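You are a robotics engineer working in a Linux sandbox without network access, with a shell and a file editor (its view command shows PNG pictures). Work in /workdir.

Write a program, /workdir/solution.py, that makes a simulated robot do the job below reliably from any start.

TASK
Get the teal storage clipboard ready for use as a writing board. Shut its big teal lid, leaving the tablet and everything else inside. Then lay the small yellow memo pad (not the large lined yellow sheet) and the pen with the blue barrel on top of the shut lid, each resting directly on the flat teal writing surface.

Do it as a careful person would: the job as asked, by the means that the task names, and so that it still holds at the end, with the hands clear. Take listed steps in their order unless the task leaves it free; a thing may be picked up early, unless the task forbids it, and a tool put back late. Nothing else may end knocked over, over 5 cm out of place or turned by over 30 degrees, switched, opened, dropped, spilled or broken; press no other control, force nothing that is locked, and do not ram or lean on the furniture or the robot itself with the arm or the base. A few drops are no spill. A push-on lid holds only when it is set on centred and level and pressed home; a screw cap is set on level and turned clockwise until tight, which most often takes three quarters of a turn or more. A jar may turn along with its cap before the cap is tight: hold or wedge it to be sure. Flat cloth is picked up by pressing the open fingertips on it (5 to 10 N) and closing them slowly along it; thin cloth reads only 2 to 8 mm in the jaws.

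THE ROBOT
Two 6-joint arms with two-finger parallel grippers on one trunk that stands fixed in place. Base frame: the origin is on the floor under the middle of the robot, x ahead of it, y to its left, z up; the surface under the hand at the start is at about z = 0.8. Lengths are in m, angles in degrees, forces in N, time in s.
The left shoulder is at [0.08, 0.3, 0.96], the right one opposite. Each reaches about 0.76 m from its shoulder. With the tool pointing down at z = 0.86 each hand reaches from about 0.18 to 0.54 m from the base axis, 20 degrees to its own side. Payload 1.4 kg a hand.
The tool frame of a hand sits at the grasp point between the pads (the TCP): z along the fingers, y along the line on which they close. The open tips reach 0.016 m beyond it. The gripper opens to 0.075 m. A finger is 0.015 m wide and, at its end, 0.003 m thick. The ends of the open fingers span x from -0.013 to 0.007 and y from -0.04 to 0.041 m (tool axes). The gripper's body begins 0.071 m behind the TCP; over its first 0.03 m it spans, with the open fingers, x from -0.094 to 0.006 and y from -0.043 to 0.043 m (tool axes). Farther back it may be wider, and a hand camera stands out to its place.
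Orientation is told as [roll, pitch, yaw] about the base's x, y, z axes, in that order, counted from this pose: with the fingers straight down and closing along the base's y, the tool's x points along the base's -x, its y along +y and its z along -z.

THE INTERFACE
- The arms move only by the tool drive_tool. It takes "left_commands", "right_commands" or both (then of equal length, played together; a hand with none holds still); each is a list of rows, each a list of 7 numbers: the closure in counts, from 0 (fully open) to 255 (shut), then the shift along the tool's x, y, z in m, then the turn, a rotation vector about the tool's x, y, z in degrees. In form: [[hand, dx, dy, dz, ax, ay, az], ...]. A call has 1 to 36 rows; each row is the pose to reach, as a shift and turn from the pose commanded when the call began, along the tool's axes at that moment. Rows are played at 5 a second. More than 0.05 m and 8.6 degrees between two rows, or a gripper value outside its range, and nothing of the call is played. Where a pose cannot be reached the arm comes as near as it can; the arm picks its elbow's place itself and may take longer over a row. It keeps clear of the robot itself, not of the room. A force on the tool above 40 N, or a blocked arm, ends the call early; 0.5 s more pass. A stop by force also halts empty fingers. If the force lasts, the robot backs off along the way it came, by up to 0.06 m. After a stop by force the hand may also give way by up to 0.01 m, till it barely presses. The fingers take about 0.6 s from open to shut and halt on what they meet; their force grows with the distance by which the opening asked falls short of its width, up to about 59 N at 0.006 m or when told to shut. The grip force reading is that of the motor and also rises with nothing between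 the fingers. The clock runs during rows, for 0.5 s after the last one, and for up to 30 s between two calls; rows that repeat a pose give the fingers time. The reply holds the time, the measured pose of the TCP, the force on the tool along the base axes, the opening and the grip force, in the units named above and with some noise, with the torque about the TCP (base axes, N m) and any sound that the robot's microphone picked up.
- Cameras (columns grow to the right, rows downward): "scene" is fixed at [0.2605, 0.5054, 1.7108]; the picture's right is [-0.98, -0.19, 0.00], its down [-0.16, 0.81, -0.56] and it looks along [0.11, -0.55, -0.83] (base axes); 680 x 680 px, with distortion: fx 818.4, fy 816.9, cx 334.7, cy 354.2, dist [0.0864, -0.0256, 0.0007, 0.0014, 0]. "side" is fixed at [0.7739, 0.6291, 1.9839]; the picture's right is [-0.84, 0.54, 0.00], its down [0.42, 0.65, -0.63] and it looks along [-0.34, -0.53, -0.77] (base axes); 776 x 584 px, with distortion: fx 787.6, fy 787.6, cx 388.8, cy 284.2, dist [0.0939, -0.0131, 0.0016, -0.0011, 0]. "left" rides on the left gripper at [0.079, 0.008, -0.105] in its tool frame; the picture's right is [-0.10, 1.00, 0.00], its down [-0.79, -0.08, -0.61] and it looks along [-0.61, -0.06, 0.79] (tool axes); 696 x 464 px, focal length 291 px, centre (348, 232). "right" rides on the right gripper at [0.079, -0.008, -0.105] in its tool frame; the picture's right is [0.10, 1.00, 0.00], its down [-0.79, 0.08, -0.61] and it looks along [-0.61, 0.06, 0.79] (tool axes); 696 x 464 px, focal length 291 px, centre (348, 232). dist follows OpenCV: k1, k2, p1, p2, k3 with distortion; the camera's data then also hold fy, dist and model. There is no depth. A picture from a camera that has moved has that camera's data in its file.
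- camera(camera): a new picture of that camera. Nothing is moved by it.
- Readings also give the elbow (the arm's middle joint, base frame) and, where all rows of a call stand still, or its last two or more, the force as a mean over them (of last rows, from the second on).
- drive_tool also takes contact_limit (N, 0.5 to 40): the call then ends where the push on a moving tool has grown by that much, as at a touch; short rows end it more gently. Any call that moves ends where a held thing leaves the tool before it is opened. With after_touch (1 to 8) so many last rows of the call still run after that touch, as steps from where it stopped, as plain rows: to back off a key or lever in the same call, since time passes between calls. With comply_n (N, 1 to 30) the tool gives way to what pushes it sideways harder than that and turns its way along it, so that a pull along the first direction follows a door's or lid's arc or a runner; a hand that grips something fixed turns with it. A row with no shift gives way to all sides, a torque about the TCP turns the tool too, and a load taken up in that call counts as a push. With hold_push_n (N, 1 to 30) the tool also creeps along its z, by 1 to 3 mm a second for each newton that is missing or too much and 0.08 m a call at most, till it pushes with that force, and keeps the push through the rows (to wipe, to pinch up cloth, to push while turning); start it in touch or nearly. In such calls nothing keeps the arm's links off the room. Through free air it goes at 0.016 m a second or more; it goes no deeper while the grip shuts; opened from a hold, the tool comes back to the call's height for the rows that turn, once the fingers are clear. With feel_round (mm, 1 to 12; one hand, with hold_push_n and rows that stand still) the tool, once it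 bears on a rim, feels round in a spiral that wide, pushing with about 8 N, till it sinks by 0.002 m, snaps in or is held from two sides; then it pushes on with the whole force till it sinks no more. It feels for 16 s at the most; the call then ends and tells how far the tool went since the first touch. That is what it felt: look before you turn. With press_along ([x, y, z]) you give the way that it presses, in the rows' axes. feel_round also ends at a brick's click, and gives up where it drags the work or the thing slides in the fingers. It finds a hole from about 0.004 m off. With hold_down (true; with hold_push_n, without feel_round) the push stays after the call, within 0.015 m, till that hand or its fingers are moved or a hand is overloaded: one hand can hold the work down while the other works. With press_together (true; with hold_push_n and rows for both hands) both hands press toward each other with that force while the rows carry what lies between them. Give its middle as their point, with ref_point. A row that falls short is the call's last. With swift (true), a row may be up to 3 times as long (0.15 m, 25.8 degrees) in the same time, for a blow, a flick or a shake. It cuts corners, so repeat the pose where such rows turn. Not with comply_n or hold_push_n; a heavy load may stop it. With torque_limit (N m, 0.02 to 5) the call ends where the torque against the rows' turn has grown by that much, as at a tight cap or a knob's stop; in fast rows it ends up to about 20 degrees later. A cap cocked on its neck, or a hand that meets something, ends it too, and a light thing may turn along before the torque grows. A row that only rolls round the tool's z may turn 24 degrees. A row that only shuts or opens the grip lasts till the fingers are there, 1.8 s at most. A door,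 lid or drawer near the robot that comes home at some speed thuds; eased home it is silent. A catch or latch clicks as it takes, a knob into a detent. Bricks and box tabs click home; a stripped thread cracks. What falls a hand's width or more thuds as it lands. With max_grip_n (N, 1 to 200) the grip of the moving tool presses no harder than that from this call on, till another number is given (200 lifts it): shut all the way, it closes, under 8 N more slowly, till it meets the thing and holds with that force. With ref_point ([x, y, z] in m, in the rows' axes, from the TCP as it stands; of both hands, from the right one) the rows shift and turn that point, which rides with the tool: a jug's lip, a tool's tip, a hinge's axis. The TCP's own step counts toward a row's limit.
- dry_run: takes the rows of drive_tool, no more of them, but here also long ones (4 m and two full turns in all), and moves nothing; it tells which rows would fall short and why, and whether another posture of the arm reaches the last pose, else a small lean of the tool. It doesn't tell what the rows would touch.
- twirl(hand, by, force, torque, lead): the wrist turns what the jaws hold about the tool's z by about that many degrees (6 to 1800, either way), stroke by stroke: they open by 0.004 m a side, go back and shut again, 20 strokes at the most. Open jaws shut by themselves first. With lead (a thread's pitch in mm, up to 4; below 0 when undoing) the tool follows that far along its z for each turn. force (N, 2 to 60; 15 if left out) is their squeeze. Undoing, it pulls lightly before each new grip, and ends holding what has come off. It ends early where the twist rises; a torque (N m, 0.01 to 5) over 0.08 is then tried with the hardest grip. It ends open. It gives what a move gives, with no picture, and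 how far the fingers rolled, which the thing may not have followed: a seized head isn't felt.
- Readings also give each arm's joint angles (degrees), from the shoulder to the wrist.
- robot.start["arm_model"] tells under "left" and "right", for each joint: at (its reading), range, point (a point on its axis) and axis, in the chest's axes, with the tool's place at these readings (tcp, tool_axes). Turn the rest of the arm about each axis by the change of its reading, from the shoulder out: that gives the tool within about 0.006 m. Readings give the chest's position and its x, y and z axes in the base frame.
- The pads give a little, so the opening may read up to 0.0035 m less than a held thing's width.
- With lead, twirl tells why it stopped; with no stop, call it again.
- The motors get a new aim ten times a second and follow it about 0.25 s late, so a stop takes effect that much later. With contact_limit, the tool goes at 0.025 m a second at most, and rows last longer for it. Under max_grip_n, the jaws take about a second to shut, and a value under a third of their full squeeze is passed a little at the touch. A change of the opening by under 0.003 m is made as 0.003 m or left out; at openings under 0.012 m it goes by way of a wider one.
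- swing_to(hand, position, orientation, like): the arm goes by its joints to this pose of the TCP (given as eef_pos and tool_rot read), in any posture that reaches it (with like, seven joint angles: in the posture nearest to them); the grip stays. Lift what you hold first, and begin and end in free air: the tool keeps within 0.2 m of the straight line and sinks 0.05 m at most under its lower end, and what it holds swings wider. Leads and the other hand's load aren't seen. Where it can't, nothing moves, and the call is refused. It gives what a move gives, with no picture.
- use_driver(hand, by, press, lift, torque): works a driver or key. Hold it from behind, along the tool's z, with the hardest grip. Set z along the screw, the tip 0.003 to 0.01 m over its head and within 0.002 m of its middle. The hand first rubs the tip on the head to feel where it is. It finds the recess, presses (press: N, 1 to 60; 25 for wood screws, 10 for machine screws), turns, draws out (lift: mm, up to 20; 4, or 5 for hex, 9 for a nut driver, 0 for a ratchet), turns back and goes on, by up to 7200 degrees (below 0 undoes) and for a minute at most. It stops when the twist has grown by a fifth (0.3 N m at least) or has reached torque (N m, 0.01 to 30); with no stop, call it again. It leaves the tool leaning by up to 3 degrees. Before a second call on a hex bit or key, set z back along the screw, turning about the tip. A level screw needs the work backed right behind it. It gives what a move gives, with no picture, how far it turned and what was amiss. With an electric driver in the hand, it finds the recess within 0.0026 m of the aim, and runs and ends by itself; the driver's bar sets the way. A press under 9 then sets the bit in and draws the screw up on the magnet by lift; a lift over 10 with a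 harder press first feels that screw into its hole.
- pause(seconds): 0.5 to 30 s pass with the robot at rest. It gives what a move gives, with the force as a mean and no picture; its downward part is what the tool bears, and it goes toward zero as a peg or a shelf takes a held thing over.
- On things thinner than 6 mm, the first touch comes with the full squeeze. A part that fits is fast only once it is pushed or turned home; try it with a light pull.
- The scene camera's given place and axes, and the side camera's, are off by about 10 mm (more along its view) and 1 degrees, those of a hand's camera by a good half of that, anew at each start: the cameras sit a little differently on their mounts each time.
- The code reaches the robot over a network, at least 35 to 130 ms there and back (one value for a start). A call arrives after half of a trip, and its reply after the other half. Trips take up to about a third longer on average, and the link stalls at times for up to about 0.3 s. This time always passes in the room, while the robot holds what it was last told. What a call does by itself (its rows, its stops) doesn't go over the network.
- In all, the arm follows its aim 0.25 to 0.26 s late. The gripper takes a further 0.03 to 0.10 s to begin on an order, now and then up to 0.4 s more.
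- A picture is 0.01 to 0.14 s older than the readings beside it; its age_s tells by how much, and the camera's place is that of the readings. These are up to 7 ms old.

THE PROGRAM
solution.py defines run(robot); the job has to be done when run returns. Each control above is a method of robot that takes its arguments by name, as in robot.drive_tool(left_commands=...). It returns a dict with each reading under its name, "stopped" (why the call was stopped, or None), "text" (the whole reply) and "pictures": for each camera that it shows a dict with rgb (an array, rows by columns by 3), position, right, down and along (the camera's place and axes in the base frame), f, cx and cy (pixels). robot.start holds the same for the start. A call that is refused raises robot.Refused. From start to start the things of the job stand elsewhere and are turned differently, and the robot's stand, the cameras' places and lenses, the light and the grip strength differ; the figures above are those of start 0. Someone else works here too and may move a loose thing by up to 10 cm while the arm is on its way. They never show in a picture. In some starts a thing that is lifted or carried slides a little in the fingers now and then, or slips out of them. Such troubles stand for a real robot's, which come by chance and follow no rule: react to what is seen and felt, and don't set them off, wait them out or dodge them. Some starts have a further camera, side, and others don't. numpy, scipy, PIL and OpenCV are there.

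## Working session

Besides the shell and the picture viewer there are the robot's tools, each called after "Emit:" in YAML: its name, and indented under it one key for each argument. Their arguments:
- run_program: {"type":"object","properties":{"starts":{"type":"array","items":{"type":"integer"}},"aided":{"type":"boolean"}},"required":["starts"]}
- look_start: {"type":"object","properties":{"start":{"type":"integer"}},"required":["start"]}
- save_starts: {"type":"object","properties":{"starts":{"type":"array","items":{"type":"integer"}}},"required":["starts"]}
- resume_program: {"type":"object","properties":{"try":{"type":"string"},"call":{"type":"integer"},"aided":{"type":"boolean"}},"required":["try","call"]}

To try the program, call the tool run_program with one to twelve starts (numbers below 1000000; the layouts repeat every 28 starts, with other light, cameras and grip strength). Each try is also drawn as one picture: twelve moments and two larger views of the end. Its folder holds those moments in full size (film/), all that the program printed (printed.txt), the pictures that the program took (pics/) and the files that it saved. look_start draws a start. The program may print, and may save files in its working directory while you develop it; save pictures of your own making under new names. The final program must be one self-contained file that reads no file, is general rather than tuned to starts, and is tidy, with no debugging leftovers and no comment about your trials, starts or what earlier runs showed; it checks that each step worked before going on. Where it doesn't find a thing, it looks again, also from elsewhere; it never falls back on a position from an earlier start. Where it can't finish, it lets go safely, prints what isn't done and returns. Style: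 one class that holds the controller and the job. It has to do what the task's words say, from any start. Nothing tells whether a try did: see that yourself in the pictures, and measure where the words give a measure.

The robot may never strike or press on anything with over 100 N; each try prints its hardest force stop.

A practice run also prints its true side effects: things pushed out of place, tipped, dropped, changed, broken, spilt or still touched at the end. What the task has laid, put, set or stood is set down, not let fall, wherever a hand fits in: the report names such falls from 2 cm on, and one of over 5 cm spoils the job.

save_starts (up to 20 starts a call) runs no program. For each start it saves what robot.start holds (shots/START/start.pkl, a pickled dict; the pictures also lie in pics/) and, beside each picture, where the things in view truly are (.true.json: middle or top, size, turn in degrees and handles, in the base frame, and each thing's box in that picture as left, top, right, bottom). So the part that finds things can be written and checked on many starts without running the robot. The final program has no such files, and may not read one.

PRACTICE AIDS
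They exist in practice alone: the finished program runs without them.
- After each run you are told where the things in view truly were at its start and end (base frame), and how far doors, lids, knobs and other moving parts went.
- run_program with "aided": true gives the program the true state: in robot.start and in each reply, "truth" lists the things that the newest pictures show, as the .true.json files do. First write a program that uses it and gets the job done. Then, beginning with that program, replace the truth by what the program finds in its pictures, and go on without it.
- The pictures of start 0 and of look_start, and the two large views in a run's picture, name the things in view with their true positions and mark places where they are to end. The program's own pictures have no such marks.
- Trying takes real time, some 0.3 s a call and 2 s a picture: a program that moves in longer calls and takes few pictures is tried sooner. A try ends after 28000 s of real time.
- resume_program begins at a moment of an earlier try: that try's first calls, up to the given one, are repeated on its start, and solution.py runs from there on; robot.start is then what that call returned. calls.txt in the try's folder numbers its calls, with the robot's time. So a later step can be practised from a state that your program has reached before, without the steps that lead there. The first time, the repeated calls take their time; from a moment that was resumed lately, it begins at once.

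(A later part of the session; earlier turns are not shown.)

View /workdir/runs/024_start21/film.png

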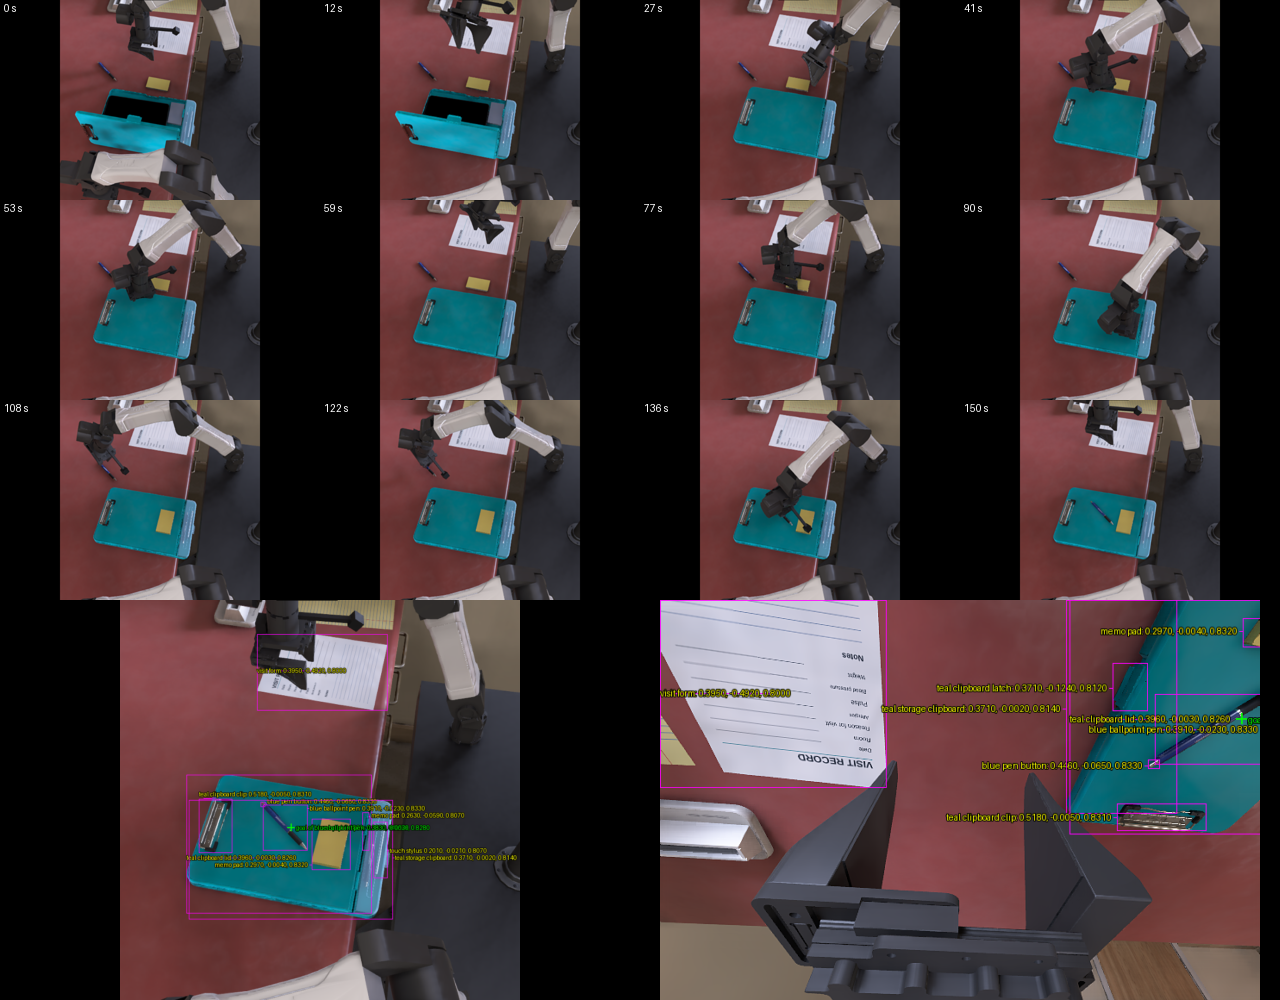

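```bash
cd /workdir && sed -n 1,560p solution.py
```

```text
"""Shut the teal storage clipboard, then lay the memo pad and the blue pen on its lid.

The right hand does the work. One Kalman filter holds the errors of its joints and of its
camera's mount together with the places of the things. Every picture from that camera refines
the filter by matching the things' silhouettes to the edges of colour masks.

Lengths are in metres and angles in degrees. Poses are 4x4 matrices, single or stacked.
"""
import itertools

import cv2
import numpy as np
from numpy.linalg import inv, norm
from scipy.spatial.transform import Rotation


def pose(x=0, y=0, z=0, roll=0, pitch=0, yaw=0):
    values = np.stack(np.broadcast_arrays(x, y, z, roll, pitch, yaw), -1).astype(float)
    flat = values.reshape(-1, 6)
    frames = np.tile(np.eye(4), (len(flat), 1, 1))
    frames[:, :3, :3] = Rotation.from_euler("xyz", flat[:, 3:], degrees=True).as_matrix()
    frames[:, :3, 3] = flat[:, :3]
    return frames.reshape(values.shape[:-1] + (4, 4))


def apply(frame, points):
    return points @ np.swapaxes(frame[..., :3, :3], -1, -2) + frame[..., None, :3, 3]


def raised(frame, height):
    return pose(z=height) @ frame


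def resting(frame, points, level):
    """A pose moved up or down till the lowest of its points is on a level."""
    return raised(frame, level - apply(frame, points)[..., 2].min(-1))


def values_of(frame):
    """x, y, z, roll, pitch and yaw of a pose."""
    return np.r_[frame[:3, 3], Rotation.from_matrix(frame[:3, :3]).as_euler("xyz", degrees=True)]


def levelled(frame):
    return pose(*values_of(frame) * (1, 1, 1, 0, 0, 1))


def turn_of(frame):
    """The rotation vector of a pose."""
    turns = Rotation.from_matrix(frame[..., :3, :3].reshape(-1, 3, 3))
    return turns.as_rotvec(degrees=True).reshape(frame.shape[:-2] + (3,))


def line(start, end):
    """Poses along the straight way from start (left out) to end."""
    change = inv(start) @ end
    shift, turn = change[:3, 3], turn_of(change)
    count = int(max(norm(shift) / 0.015, norm(turn) / 8)) + 1
    shares = np.arange(1, count + 1)[:, None] / count
    steps = pose(*(shares * shift).T)
    steps[:, :3, :3] = Rotation.from_rotvec(shares * turn, degrees=True).as_matrix()
    return start @ steps


def grid(*axes):
    return np.array(list(itertools.product(*axes)), float)


def slab(low, high, radius=1e-6, count=13):
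    """Points round the lower and upper rim of a box with rounded corners."""
    low, high = np.array(low), np.array(high)
    shares = grid(*[np.linspace(0, 1, count)] * 2)
    rim = low[:2] + shares[(shares % 1 == 0).any(1)] * (high - low)[:2]
    core = np.clip(rim, low[:2] + radius, high[:2] - radius)
    rim = core + radius * (rim - core) / norm(rim - core, axis=1, keepdims=True)
    return np.array([(x, y, z) for z in (low[2], high[2]) for x, y in rim])


def box_distance(points, solid):
    """Signed distance of points from the bounding box of a solid."""
    beyond = np.maximum(solid.min(0) - points, points - solid.max(0))
    return norm(np.maximum(beyond, 0), axis=-1) + np.minimum(beyond.max(-1), 0)


def sample(mask, pixels):
    """A mask's values at a table of pixels; NaN where it is hidden or ends."""
    pixels = np.clip(pixels, -9, 9999).astype(np.float32)
    return cv2.remap(mask, pixels, None, cv2.INTER_LINEAR, borderValue=np.nan)


def edge_offsets(mask, pixels, normals, reach=60):
    """How far along each outward normal the nearest edge of the mask lies; NaN for none."""
    steps = np.arange(-reach, reach + 1)
    values = sample(mask, pixels[:, None] + steps[:, None] * normals[:, None]) - 0.5
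    inner, outer = values[:, :-1], values[:, 1:]
    leaves = (inner >= 0) & (outer < 0)
    offsets = np.where(leaves, steps[:-1] + inner / np.where(leaves, inner - outer, 1), np.nan)
    nearest = np.argmin(np.where(leaves, abs(offsets), np.inf), axis=1)
    return offsets[np.arange(len(offsets)), nearest]


DESK = 0.8
DOWN = np.diag([-1.0, 1.0, -1.0, 1.0])

# The hand, in the tool frame. A shut finger's sections are: z, back x, front x, inner y, outer y.
FINGER = np.array([(0.0158, -0.0007, 0.0042, 0, 0.0018),
                   (0.013, -0.0067, 0.0086, 0, 0.0018),
                   (-0.0127, -0.0312, 0.008, 0.0013, 0.0065),
                   (-0.045, -0.0516, 0.0081, 0.0017, 0.0202),
                   (-0.065, -0.063, 0.012, 0.002, 0.022)])
TIP = FINGER[0, 0]
PALM = slab((-0.11, -0.062, -0.2), (0.012, 0.062, -0.06), count=5)
CAMERA_CASE = slab((0.06, -0.03, -0.135), (0.11, 0.015, -0.09), count=2)
FULL_GAP = 0.075

# The clipboard: x along the hinge toward the clip, y toward the hinge, origin under its middle.
# The lid, its latch and its clip are given from the hinge.
BOARD_HEIGHT = 0.028
HINGE = pose(0, 0.1235, 0.017)
TRAY = slab((-0.1815, -0.118, 0.002), (0.1815, 0.1215, 0.019), 0.022, 19)
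FLAP_ZONE = slab((-0.19, -0.13, 0), (-0.131, 0.13, BOARD_HEIGHT))
LID = slab((-0.13, -0.244, 0), (0.1815, -0.003, 0.011), 0.012, 19)
KNUCKLES = slab((-0.125, -0.008, -0.005), (0.16, 0.005, 0.005))
LATCH = slab((-0.025, -0.252, -0.017), (0.029, -0.244, 0.011), count=2)
CLIP = slab((0.128, -0.186, 0), (0.1815, -0.061, 0.03), count=2)
WRITING_AREA = np.array([(-0.128, -0.115), (0.15, 0.115)])

# The loose things: x along their length, origin in their middle.
ITEMS = {"pad": slab((-0.048, -0.028, -0.0045), (0.048, 0.028, 0.0045), count=9),
         "pen": slab((-0.073, -0.0055, -0.005), (0.07, 0.0055, 0.005))}
PAD_FACES = [grid((-0.048, 0.048), (-0.028, 0.028), [0.0045]),
             grid((-0.048, 0.048), [0.028], (-0.0045, 0.0045)),
             grid([-0.048], (-0.028, 0.028), (-0.0045, 0.0045)),
             grid([0.048], (-0.028, 0.028), (-0.0045, 0.0045))]
BARREL = slab((-0.005, -0.005, -0.061), (0.005, 0.005, 0.02), 0.005, 4)[:, ::-1]
PEN_CLIP = grid((-0.058, -0.019), (0, 0.008), (-0.002, 0.002))
PEN_GRIP = grid(np.linspace(0.03, 0.054, 9), [0], [0.002])

# Colours as lowest and highest (hue, saturation, value).
COLOURS = {"board": ((160, 0.36, 0), (205, 1, 9)),
           "pad": ((34, 0.25, 0), (95, 1, 9)),
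           "pad in glare": ((34, 0.125, 0.78), (95, 1, 9)),
           "pen": ((201, 0.17, 0), (275, 1, 9)),
           "deep blue": ((212, 0.3, 0), (275, 1, 9)),
           "paper": ((0, 0, 0.4), (360, 0.2, 9)),
           "tablet": ((0, 0, 0), (360, 0.36, 0.15)),
           "fingers": ((0, 0, 0), (360, 0.31, 0.53))}
# How far a true silhouette may lie from that of its model.
SHAPE_ERROR = {"board": 0.002, "pad": 0.0004, "pen": 0.0015, "fingers": 0.0003}
# Up to this distance from the camera a small thing can be told by its shape.
SHARP_SIGHT = 0.6

# The filter's state. A thing's slot holds its pose; the board's ends with the lid's angle.
JOINTS, PLAY, SHIFT, MOUNT = slice(0, 6), slice(6, 12), slice(12, 15), slice(15, 21)
SLOTS = {"pad": slice(21, 27), "pen": slice(27, 33), "board": slice(33, 40)}
LID_ANGLE, LID_SLOT, STATE_SIZE = 39, slice(39, 40), 40
PLAY_SPREAD = (0.2, 0.1, 0.1, 0.15, 0.15, 0.15)
FLAT_SPREAD = (0.03, 0.03, 0.0007, 0.3, 0.3, 20)
LEANING_SPREAD = (0.03, 0.03, 0.003, 7, 7, 20)

# Working heights, the length of a row's step, and forces in N.
HOVER, NEAR, CARRY_ROOM = 0.06, 0.03, 0.015
BRISK, CAREFUL, SLOW = 0.03, 0.012, 0.005
LIGHT_PUSH, FIRM_PUSH, GRIP_FORCE, LATCH_FORCE = 2.5, 5, 18, 29
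OPENINGS = {"pad": (FULL_GAP, 0.066), "pen": (0.034, 0.02)}

STEPS = {"lid": "shutting the lid", "pad": "laying the memo pad on the lid",
         "pen": "laying the blue pen on the lid"}


class ClipboardJob:
    """The controller of the right arm, its picture of the desk, and the job."""

    def __init__(self, robot):
        self.robot = robot
        self.reading = robot.start
        self.read_arm_model()
        self.aim = self.joints()
        self.gap = FULL_GAP
        self.clicked = False
        self.masks = {}
        self.known, self.seen = set(), set()
        self.on_teal = dict.fromkeys(ITEMS, False)
        self.misses = dict.fromkeys(ITEMS, 0)
        self.done = set()

        picture = robot.start["pictures"]["right"]
        self.lens = picture
        self.mount = inv(self.chain(self.aim)[-1]) @ self.given_camera(picture)
        height, width, _ = picture["rgb"].shape
        grey = picture["rgb"][-height // 10:, 2 * width // 5:3 * width // 5].mean((0, 1)) + 1
        brightness = np.median(picture["rgb"][:height // 2].max(-1))
        self.white_balance = grey.mean() / grey * 143 / np.clip(brightness, 90, 200)

        self.state, self.cov = np.zeros(STATE_SIZE), np.eye(STATE_SIZE)
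        self.assume(JOINTS, 0, (0.6, 0.6, 2, 4, 2, 4))
        self.assume(PLAY, 0, PLAY_SPREAD)
        self.assume(SHIFT, 0, (0.002, 0.002, 0.003))
        self.assume(MOUNT, 0, (0.006, 0.006, 0.006, 0.4, 0.4, 0.4))

    # Kinematics

    def read_arm_model(self):
        model = self.reading["arm_model"]["right"]
        chest = np.array(self.reading["chest position"])
        self.driven = norm(model["axis"], axis=1) > 0.5
        self.home, self.limits, self.axes, self.pivots = (
            np.array(model[key])[self.driven] for key in ("at", "range", "axis", "point"))
        self.axes /= norm(self.axes, axis=1, keepdims=True)
        self.pivots += chest
        self.twists = np.zeros((6, 4, 4))
        self.twists[:, :3, :3] = np.cross(np.eye(3), self.axes[:, None])
        self.twists[:, :3, 3] = np.cross(self.pivots, self.axes)
        self.home_tool = pose(*(chest + model["tcp"]))
        self.home_tool[:3, :3] = Rotation.from_matrix(model["tool_axes"]).as_matrix().T

    def chain(self, joints):
        """How each link is moved from the home posture; last comes the tool's pose."""
        links = [np.eye(4)]
        for twist, angle in zip(self.twists, np.moveaxis(np.radians(joints - self.home), -1, 0)):
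            angle = angle[..., None, None]
            screw = np.eye(4) + np.sin(angle) * twist + (1 - np.cos(angle)) * (twist @ twist)
            links.append(links[-1] @ screw)
        return links[1:] + [links[-1] @ self.home_tool]

    def joints(self):
        return np.array(self.reading["right_joint angles"])[self.driven]

    def footing(self, state):
        """The shift of the whole arm; the readings are nearly true in the home posture."""
        stray = self.chain(self.home + state[..., JOINTS])[-1] - self.home_tool
        return pose(*(state[..., SHIFT] - stray[..., :3, 3]).T)

    def tool(self, joints=None, state=None):
        """The tool's true pose at the given joint readings, else at the present ones."""
        joints = self.joints() if joints is None else joints
        state = self.state if state is None else state
        return self.footing(state) @ self.chain(joints + state[..., JOINTS] + state[..., PLAY])[-1]

    def solve(self, goals):
        """Joint readings for stacked true poses, and their least room to a limit (-1: no way)."""
        goals = inv(self.footing(self.state)) @ goals
        low, high = (self.limits + np.outer((0, 0, 12, 0, 0, 0), (1, 0))).T
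        joints = np.tile(self.home, (len(goals), 1))
        for _ in range(25):
            *links, tool = self.chain(joints + self.state[JOINTS])
            error = np.c_[(goals - tool)[:, :3, 3], 0.2 * np.radians(turn_of(goals @ inv(tool)))]
            slopes = []
            for link, axis, pivot in zip(links, self.axes, self.pivots):
                axis = link[:, :3, :3] @ axis
                lever = tool[:, :3, 3] - apply(link, pivot[None])[:, 0]
                slopes.append(np.c_[np.cross(axis, lever), 0.2 * axis])
            slopes = np.stack(slopes, 1)
            damped = slopes @ np.swapaxes(slopes, 1, 2) + 1e-4 * np.eye(6)
            change = np.degrees(np.linalg.solve(damped, slopes @ error[..., None])[..., 0])
            change /= np.maximum(1, abs(change).max(1, keepdims=True) / 20)
            joints = np.clip(joints + change, low, high)
        room = np.minimum(joints - low, high - joints).min(1)
        return joints, np.where(norm(error, axis=1) < 5e-4, room, -1)

    def strain(self, *goal_sets):
        """A cost for nearing the joints' limits in any of the sets; infinite if out of reach."""
        room = self.solve(np.concatenate(goal_sets))[1].reshape(len(goal_sets), -1).min(0)
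        return np.where(room > 2.5, np.maximum(0, 15 - room) / 10, np.inf)

    # Moving

    def note(self, reply):
        self.reading = reply
        self.clicked |= "click" in reply["text"]

    def play(self, postures, step=CAREFUL, rest=1, **options):
        """Drive through the postures with the jaws at self.gap. False if the call ended early."""
        knots = np.vstack([self.aim, postures])
        way = np.vstack([np.linspace(a, b, 40) for a, b in zip(knots, knots[1:])])
        frames = self.chain(way)[-1]
        steps = inv(frames[:-1]) @ frames[1:]
        effort = np.maximum(norm(steps[:, :3, 3], axis=1) / step, norm(turn_of(steps), axis=1) / 7)
        effort = np.r_[0, np.cumsum(effort + 1e-9)]
        marks = np.linspace(0, effort[-1], int(effort[-1]) + 2)[1:]
        marks = np.r_[marks, [effort[-1]] * rest]
        way = np.column_stack([np.interp(marks, effort, angles) for angles in way.T])
        closure = round(255 * (1 - self.gap / FULL_GAP))
        for stretch in np.array_split(way, (len(way) + 35) // 36):
            changes = inv(self.chain(self.aim)[-1]) @ self.chain(stretch)[-1]
            rows = [[closure, *row] for row in np.c_[changes[:, :3, 3], turn_of(changes)].tolist()]
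            self.note(self.robot.drive_tool(right_commands=rows, **options))
            self.aim = stretch[-1]
            if self.reading["stopped"] or "short by" in self.reading["text"]:
                self.stay()
                return False
        return True

    def stay(self):
        """After an early end the commanded pose is unknown: make it the present one."""
        self.aim, here = self.joints(), self.reading
        try:
            self.note(self.robot.swing_to(hand="right", position=here["right_eef_pos"],
                                          orientation=here["right_tool_rot"],
                                          like=here["right_joint angles"]))
        except self.robot.Refused:
            pass

    def lag(self):
        """How far friction and weight keep the joints from their aim."""
        return self.aim - self.joints()

    def glide(self, *goals, step=CAREFUL, lag=0):
        """Move the tool along straight lines, as far as the arm can follow them."""
        way = np.vstack([line(a, b) for a, b in zip((self.tool(), *goals), goals)])
        postures, room = self.solve(way)
        count = np.argmax(np.r_[room, -1] < 0)
        postures = np.clip(postures[:count] + lag, *self.limits.T)
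        return count > 0 and self.play(postures, step) and count == len(way)

    def set_jaws(self, gap):
        self.gap = gap
        self.play([self.aim], rest=2, max_grip_n=GRIP_FORCE)

    def way_is_free(self, posture):
        """Whether a turn of the joints keeps the hand off things, or no nearer than at its ends."""
        frames = self.tool(np.linspace(self.joints(), posture, 25))
        points = apply(frames, self.hand_points(FULL_GAP))
        room = np.minimum(self.clearance(points), points[..., 2].min(-1) - DESK - 0.01)
        return room.min() > min(room[0], room[-1], 0.035) - 0.005

    def travel(self, goal):
        """Go to a pose in free air by the joints; if that way is blocked, over a high posture."""
        posture = self.solve(goal[None])[0][0]
        if self.way_is_free(posture):
            return self.play([posture], BRISK)
        high = self.solve(raised(self.home_tool, [0.1]))[0][0]
        return self.play([high, posture], BRISK)

    def lower(self, goal, overshoot=0.03, firmly=False):
        """Sink to a pose, or beyond it, till the hand bears on something. Gives its height."""
        self.glide(raised(goal, 0.012), step=SLOW, lag=self.lag())
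        lag = self.lag()
        for posture in self.solve(raised(goal, -np.arange(0.001, overshoot, 0.004)))[0]:
            before = self.tool()[2, 3]
            if not self.play([posture + lag], SLOW):
                break
            pushes = self.reading["right_ft_force"][2] > (FIRM_PUSH if firmly else LIGHT_PUSH)
            if pushes and before - self.tool()[2, 3] < 0.0015:
                break
        height = self.tool()[2, 3] - goal[2, 3]
        if not firmly:
            self.play(self.solve(raised(goal, [height - 0.002]))[0] + lag, SLOW)
        return height

    def lift_off(self):
        """Raise the fingertips just clear of what they bear on, so that they pinch no paper."""
        start, lag = self.tool(), self.lag()
        for posture in self.solve(raised(start, np.arange(0.003, 0.02, 0.0012)))[0]:
            if not self.play([posture + lag], SLOW) or self.tool()[2, 3] > start[2, 3] + 0.001:
                break

    def rise(self, height=HOVER):
        return self.glide(raised(self.tool(), height))

    def bearing(self, spot):
        return np.degrees(np.arctan2(*(spot - self.pivots[0])[1::-1]))

    def fingertip_pose(self, spots):
        """The most upright pose with the fingertips on the first spot that serves the rest too."""
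        lean, twist = grid(range(0, 51, 5), (0, -60, 60, -90, 90)).T
        turns = pose(pitch=-lean, yaw=self.bearing(spots[0])) @ DOWN @ pose(z=-TIP, yaw=twist)
        goals = [pose(*spot) @ turns for spot in spots]
        cost = self.strain(*goals, *(raised(goal, HOVER) for goal in goals))
        cost += lean / 20 + abs(twist) / 60
        cost[apply(turns, self.hand_points(0))[..., 2].min(1) < -0.003] = np.inf
        return goals[0][np.argmin(cost)] if np.isfinite(cost.min()) else None

    def hover_shut(self, goal):
        """Bring the shut fingers close over a pose, if there is one. True if they got there."""
        if goal is None or not self.travel(raised(goal, HOVER)):
            return False
        self.set_jaws(0)
        return self.glide(raised(goal, NEAR))

    # The picture of the desk

    def belief(self, slot, values, spread):
        """A copy of the filter in which one slot starts afresh."""
        state, cov = self.state.copy(), self.cov.copy()
        state[slot] = values
        cov[slot, :] = cov[:, slot] = 0
        cov[slot, slot] = np.diag(np.square(spread))
        return state, cov

    def assume(self, slot, values, spread):
        self.state, self.cov = self.belief(slot, values, spread)

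    def frame(self, name, state=None):
        state = self.state if state is None else state
        if name == "lid":
            return self.frame("board", state) @ HINGE @ pose(roll=-state[..., LID_ANGLE])
        return pose(*state[..., SLOTS[name]].T[:6])

    @staticmethod
    def finger_parts(gap):
        rings = [grid((back, front), (gap / 2 + inner, gap / 2 + outer), [z])
                 for z, back, front, inner, outer in FINGER]
        return [np.vstack(pair) * (1, side, 1) for pair in zip(rings, rings[1:])
                for side in (-1, 1)]

    def hand_points(self, gap):
        fingers = [np.linspace(part[:4], part[4:], 5).reshape(-1, 3)
                   for part in self.finger_parts(gap)]
        return np.vstack(fingers + [PALM, (PALM + PALM[::-1] * (0, 0, 1)) / (1, 1, 2), CAMERA_CASE])

    def clearance(self, points, names=("board", "clip", "pad", "pen")):
        """The least distance of each cloud of points from those of the things that are known."""
        lid = self.frame("lid")
        solids = {name: [(self.frame(name), solid)] for name, solid in ITEMS.items()
                  if name in self.known}
        if "board" in self.known:
            solids.update(board=[(self.frame("board"), TRAY), (lid, LID), (lid, LATCH)],
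                          clip=[(lid, CLIP)])
        least = np.ones(points.shape[:-2])
        for frame, solid in itertools.chain(*(solids.get(name, []) for name in names)):
            least = np.minimum(least, box_distance(apply(inv(frame), points), solid).min(-1))
        return least

    def writing_room(self, points):
        """How far each cloud of points lies inside the writing surface."""
        local = apply(inv(self.frame("board")), points)
        return -box_distance(local[..., :2], WRITING_AREA).max(-1)

    def overhang(self, points):
        """How far points lie outside the clipboard, seen from above."""
        return box_distance(apply(inv(self.frame("board")), points)[..., :2], TRAY[:, :2])

    def can_rest(self, name, state):
        """Whether a loose thing is borne by the desk or the lid and sticks in nothing."""
        frame = self.frame(name, state)
        points, middle = apply(frame, ITEMS[name]), frame[None, :3, 3]
        outside = np.maximum(self.overhang(points), points[:, 2] - DESK - BOARD_HEIGHT)
        if outside.min() < -0.007 or self.clearance(middle, ["clip"]) < 0:
            return False
        return abs(points[:, 2].min() - DESK) < 0.009 or self.overhang(middle) < 0.008

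    # Seeing

    @staticmethod
    def given_camera(picture):
        frame = pose(*picture["position"])
        frame[:3, :3] = np.column_stack([picture[key] for key in ("right", "down", "along")])
        return frame

    def camera(self, state):
        return self.tool(state=state) @ self.mount @ pose(*state[..., MOUNT].T)

    def project(self, points):
        """Pixels of points that are given in the hand camera's frame."""
        centre = np.array([self.lens["cx"], self.lens["cy"]]) - 0.5
        return centre + self.lens["f"] * points[..., :2] / np.maximum(points[..., 2:], 1e-3)

    def parts(self, name, state):
        """The convex parts of a thing that have its colour, each with its frame in the camera."""
        view = inv(self.camera(state))
        if name == "board":
            lid = view @ self.frame("lid", state)
            return [(view @ self.frame(name, state), TRAY), (lid, LID), (lid, KNUCKLES)]
        if name == "fingers":
            frame = self.tool(state=state)
            solids = self.finger_parts(self.reading["right_finger_gap"])
        else:
            frame = self.frame(name, state)
            solids = PAD_FACES if name == "pad" else [BARREL, PEN_CLIP]
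        return [(view @ frame, solid) for solid in solids]

    def hull(self, frame, solid):
        """The points of a convex solid that make its silhouette, in order, and their pixels."""
        solid = solid[apply(frame, solid)[:, 2] > 0.01]
        pixels = self.project(apply(frame, solid))
        if len(solid) < 3:
            return solid[:0], pixels[:0]
        order = cv2.convexHull(pixels.astype(np.float32), returnPoints=False)[:, 0]
        return solid[order], pixels[order]

    def cover(self, parts, border):
        """The pixels on these parts or within a border of them."""
        canvas = np.zeros(self.lens["rgb"].shape[:2], np.uint8)
        for frame, solid in parts:
            pixels = np.round(self.hull(frame, solid)[1]).astype(np.int32)
            if len(pixels):
                cv2.fillConvexPoly(canvas, pixels, 1)
        return cv2.dilate(canvas, np.ones((2 * border + 1,) * 2, np.uint8)) > 0

    def hidden(self, name, state):
        """The pixels that tell nothing about a thing."""
        view = inv(self.camera(state))
        parts = [(view @ self.tool(state=state), PALM)]
        if name != "fingers":
            parts += self.parts("fingers", state)
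        if name == "board":
            parts.append((view @ self.frame(name, state), FLAP_ZONE))
            if state[LID_ANGLE] < 45:
                parts.append((view @ self.frame("lid", state), CLIP))
        return self.cover(parts, 4 if "fingers" in self.known else 20)

    def outline(self, name, states):
        """Points round the silhouette in the first state: pixels per state, normals, depths."""
        spacing = {"board": 0.01, "pad": 0.003}.get(name, 0.002)
        pieces, polygons = [], []
        for frames, solid in self.parts(name, states):
            corners, pixels = self.hull(frames[0], solid)
            if len(corners) < 3:
                continue
            normals = (np.roll(pixels, -1, 0) - pixels)[:, ::-1] * (1, -1)
            normals /= norm(normals, axis=1, keepdims=True)
            sides = np.roll(corners, -1, 0) - corners
            lengths = np.r_[0, np.cumsum(norm(sides, axis=1))]
            marks = np.arange(spacing / 2, lengths[-1], spacing)
            share, side = np.modf(np.interp(marks, lengths, np.arange(len(lengths))))
            side = side.astype(int) % len(sides)
            points = apply(frames, corners[side] + share[:, None] * sides[side])
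            pieces.append((points, normals[side]))
            polygons.append((normals, (normals * pixels).sum(1)))
        if not pieces:
            return np.zeros((len(states), 0, 2)), np.zeros((0, 2)), np.zeros(0)
        points, normals = (np.concatenate(column, -2) for column in zip(*pieces))
        pixels = self.project(points)
        beside = pixels[0] + 0.3 * normals
        free = np.all([(beside @ out.T > limit).any(1) for out, limit in polygons], 0)
        return pixels[:, free], normals[free], points[0, free, 2]

    def colour_mask(self, rgb, name):
        smooth = cv2.GaussianBlur((rgb / 255).astype(np.float32), (0, 0), 0.8)
        mask = cv2.inRange(cv2.cvtColor(smooth + 0.08, cv2.COLOR_RGB2HSV), *COLOURS[name])
        size = 7 if name == "pen" else 3
        mask = cv2.morphologyEx(mask, cv2.MORPH_CLOSE, np.ones((size, size), np.uint8))
        if name == "pen":
            # Glare and shade make parts of the barrel as pale as the bluish flap, but not all.
            patches = cv2.connectedComponents(mask)[1]
            mask *= np.isin(patches, patches[self.colour_mask(rgb, "deep blue") > 0])
        return cv2.medianBlur(mask, 3).astype(np.float32) / 255

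    def blobs(self, name, mask, picture, camera, level):
        """(x, y, yaw) on a level plane of the likeliest patches of a mask near the arm."""
        length, width = {"board": (0.4, 0.3), "pad": (0.1, 0.06), "pen": (0.085, 0.012)}[name]
        contours, _ = cv2.findContours((mask > 0.5).astype(np.uint8), cv2.RETR_EXTERNAL,
                                       cv2.CHAIN_APPROX_NONE)
        found = []
        for contour in contours:
            slopes = (contour[:, 0] + 0.5 - (picture["cx"], picture["cy"])) / picture["f"]
            rays = np.c_[slopes, np.ones(len(slopes))] @ camera[:3, :3].T
            rays = rays[rays[:, 2] < -0.3]
            if len(rays) < 30:
                continue
            points = camera[:2, 3] + rays[:, :2] * (level - camera[2, 3]) / rays[:, 2:]
            middle = np.median(points, axis=0)
            _, sides, yaw = cv2.minAreaRect(points.astype(np.float32))
            misfit = (abs(max(sides) - length) + abs(min(sides) - width)) / length
            likely = misfit < 0.8 or (name == "board" and max(sides) > 0.1)
            if likely and norm(middle - self.pivots[0, :2]) < 0.9:
                found.append((misfit, (*middle, yaw + 90 * (sides[1] > sides[0]))))
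        return [place for _, place in sorted(found)[:3]]
```

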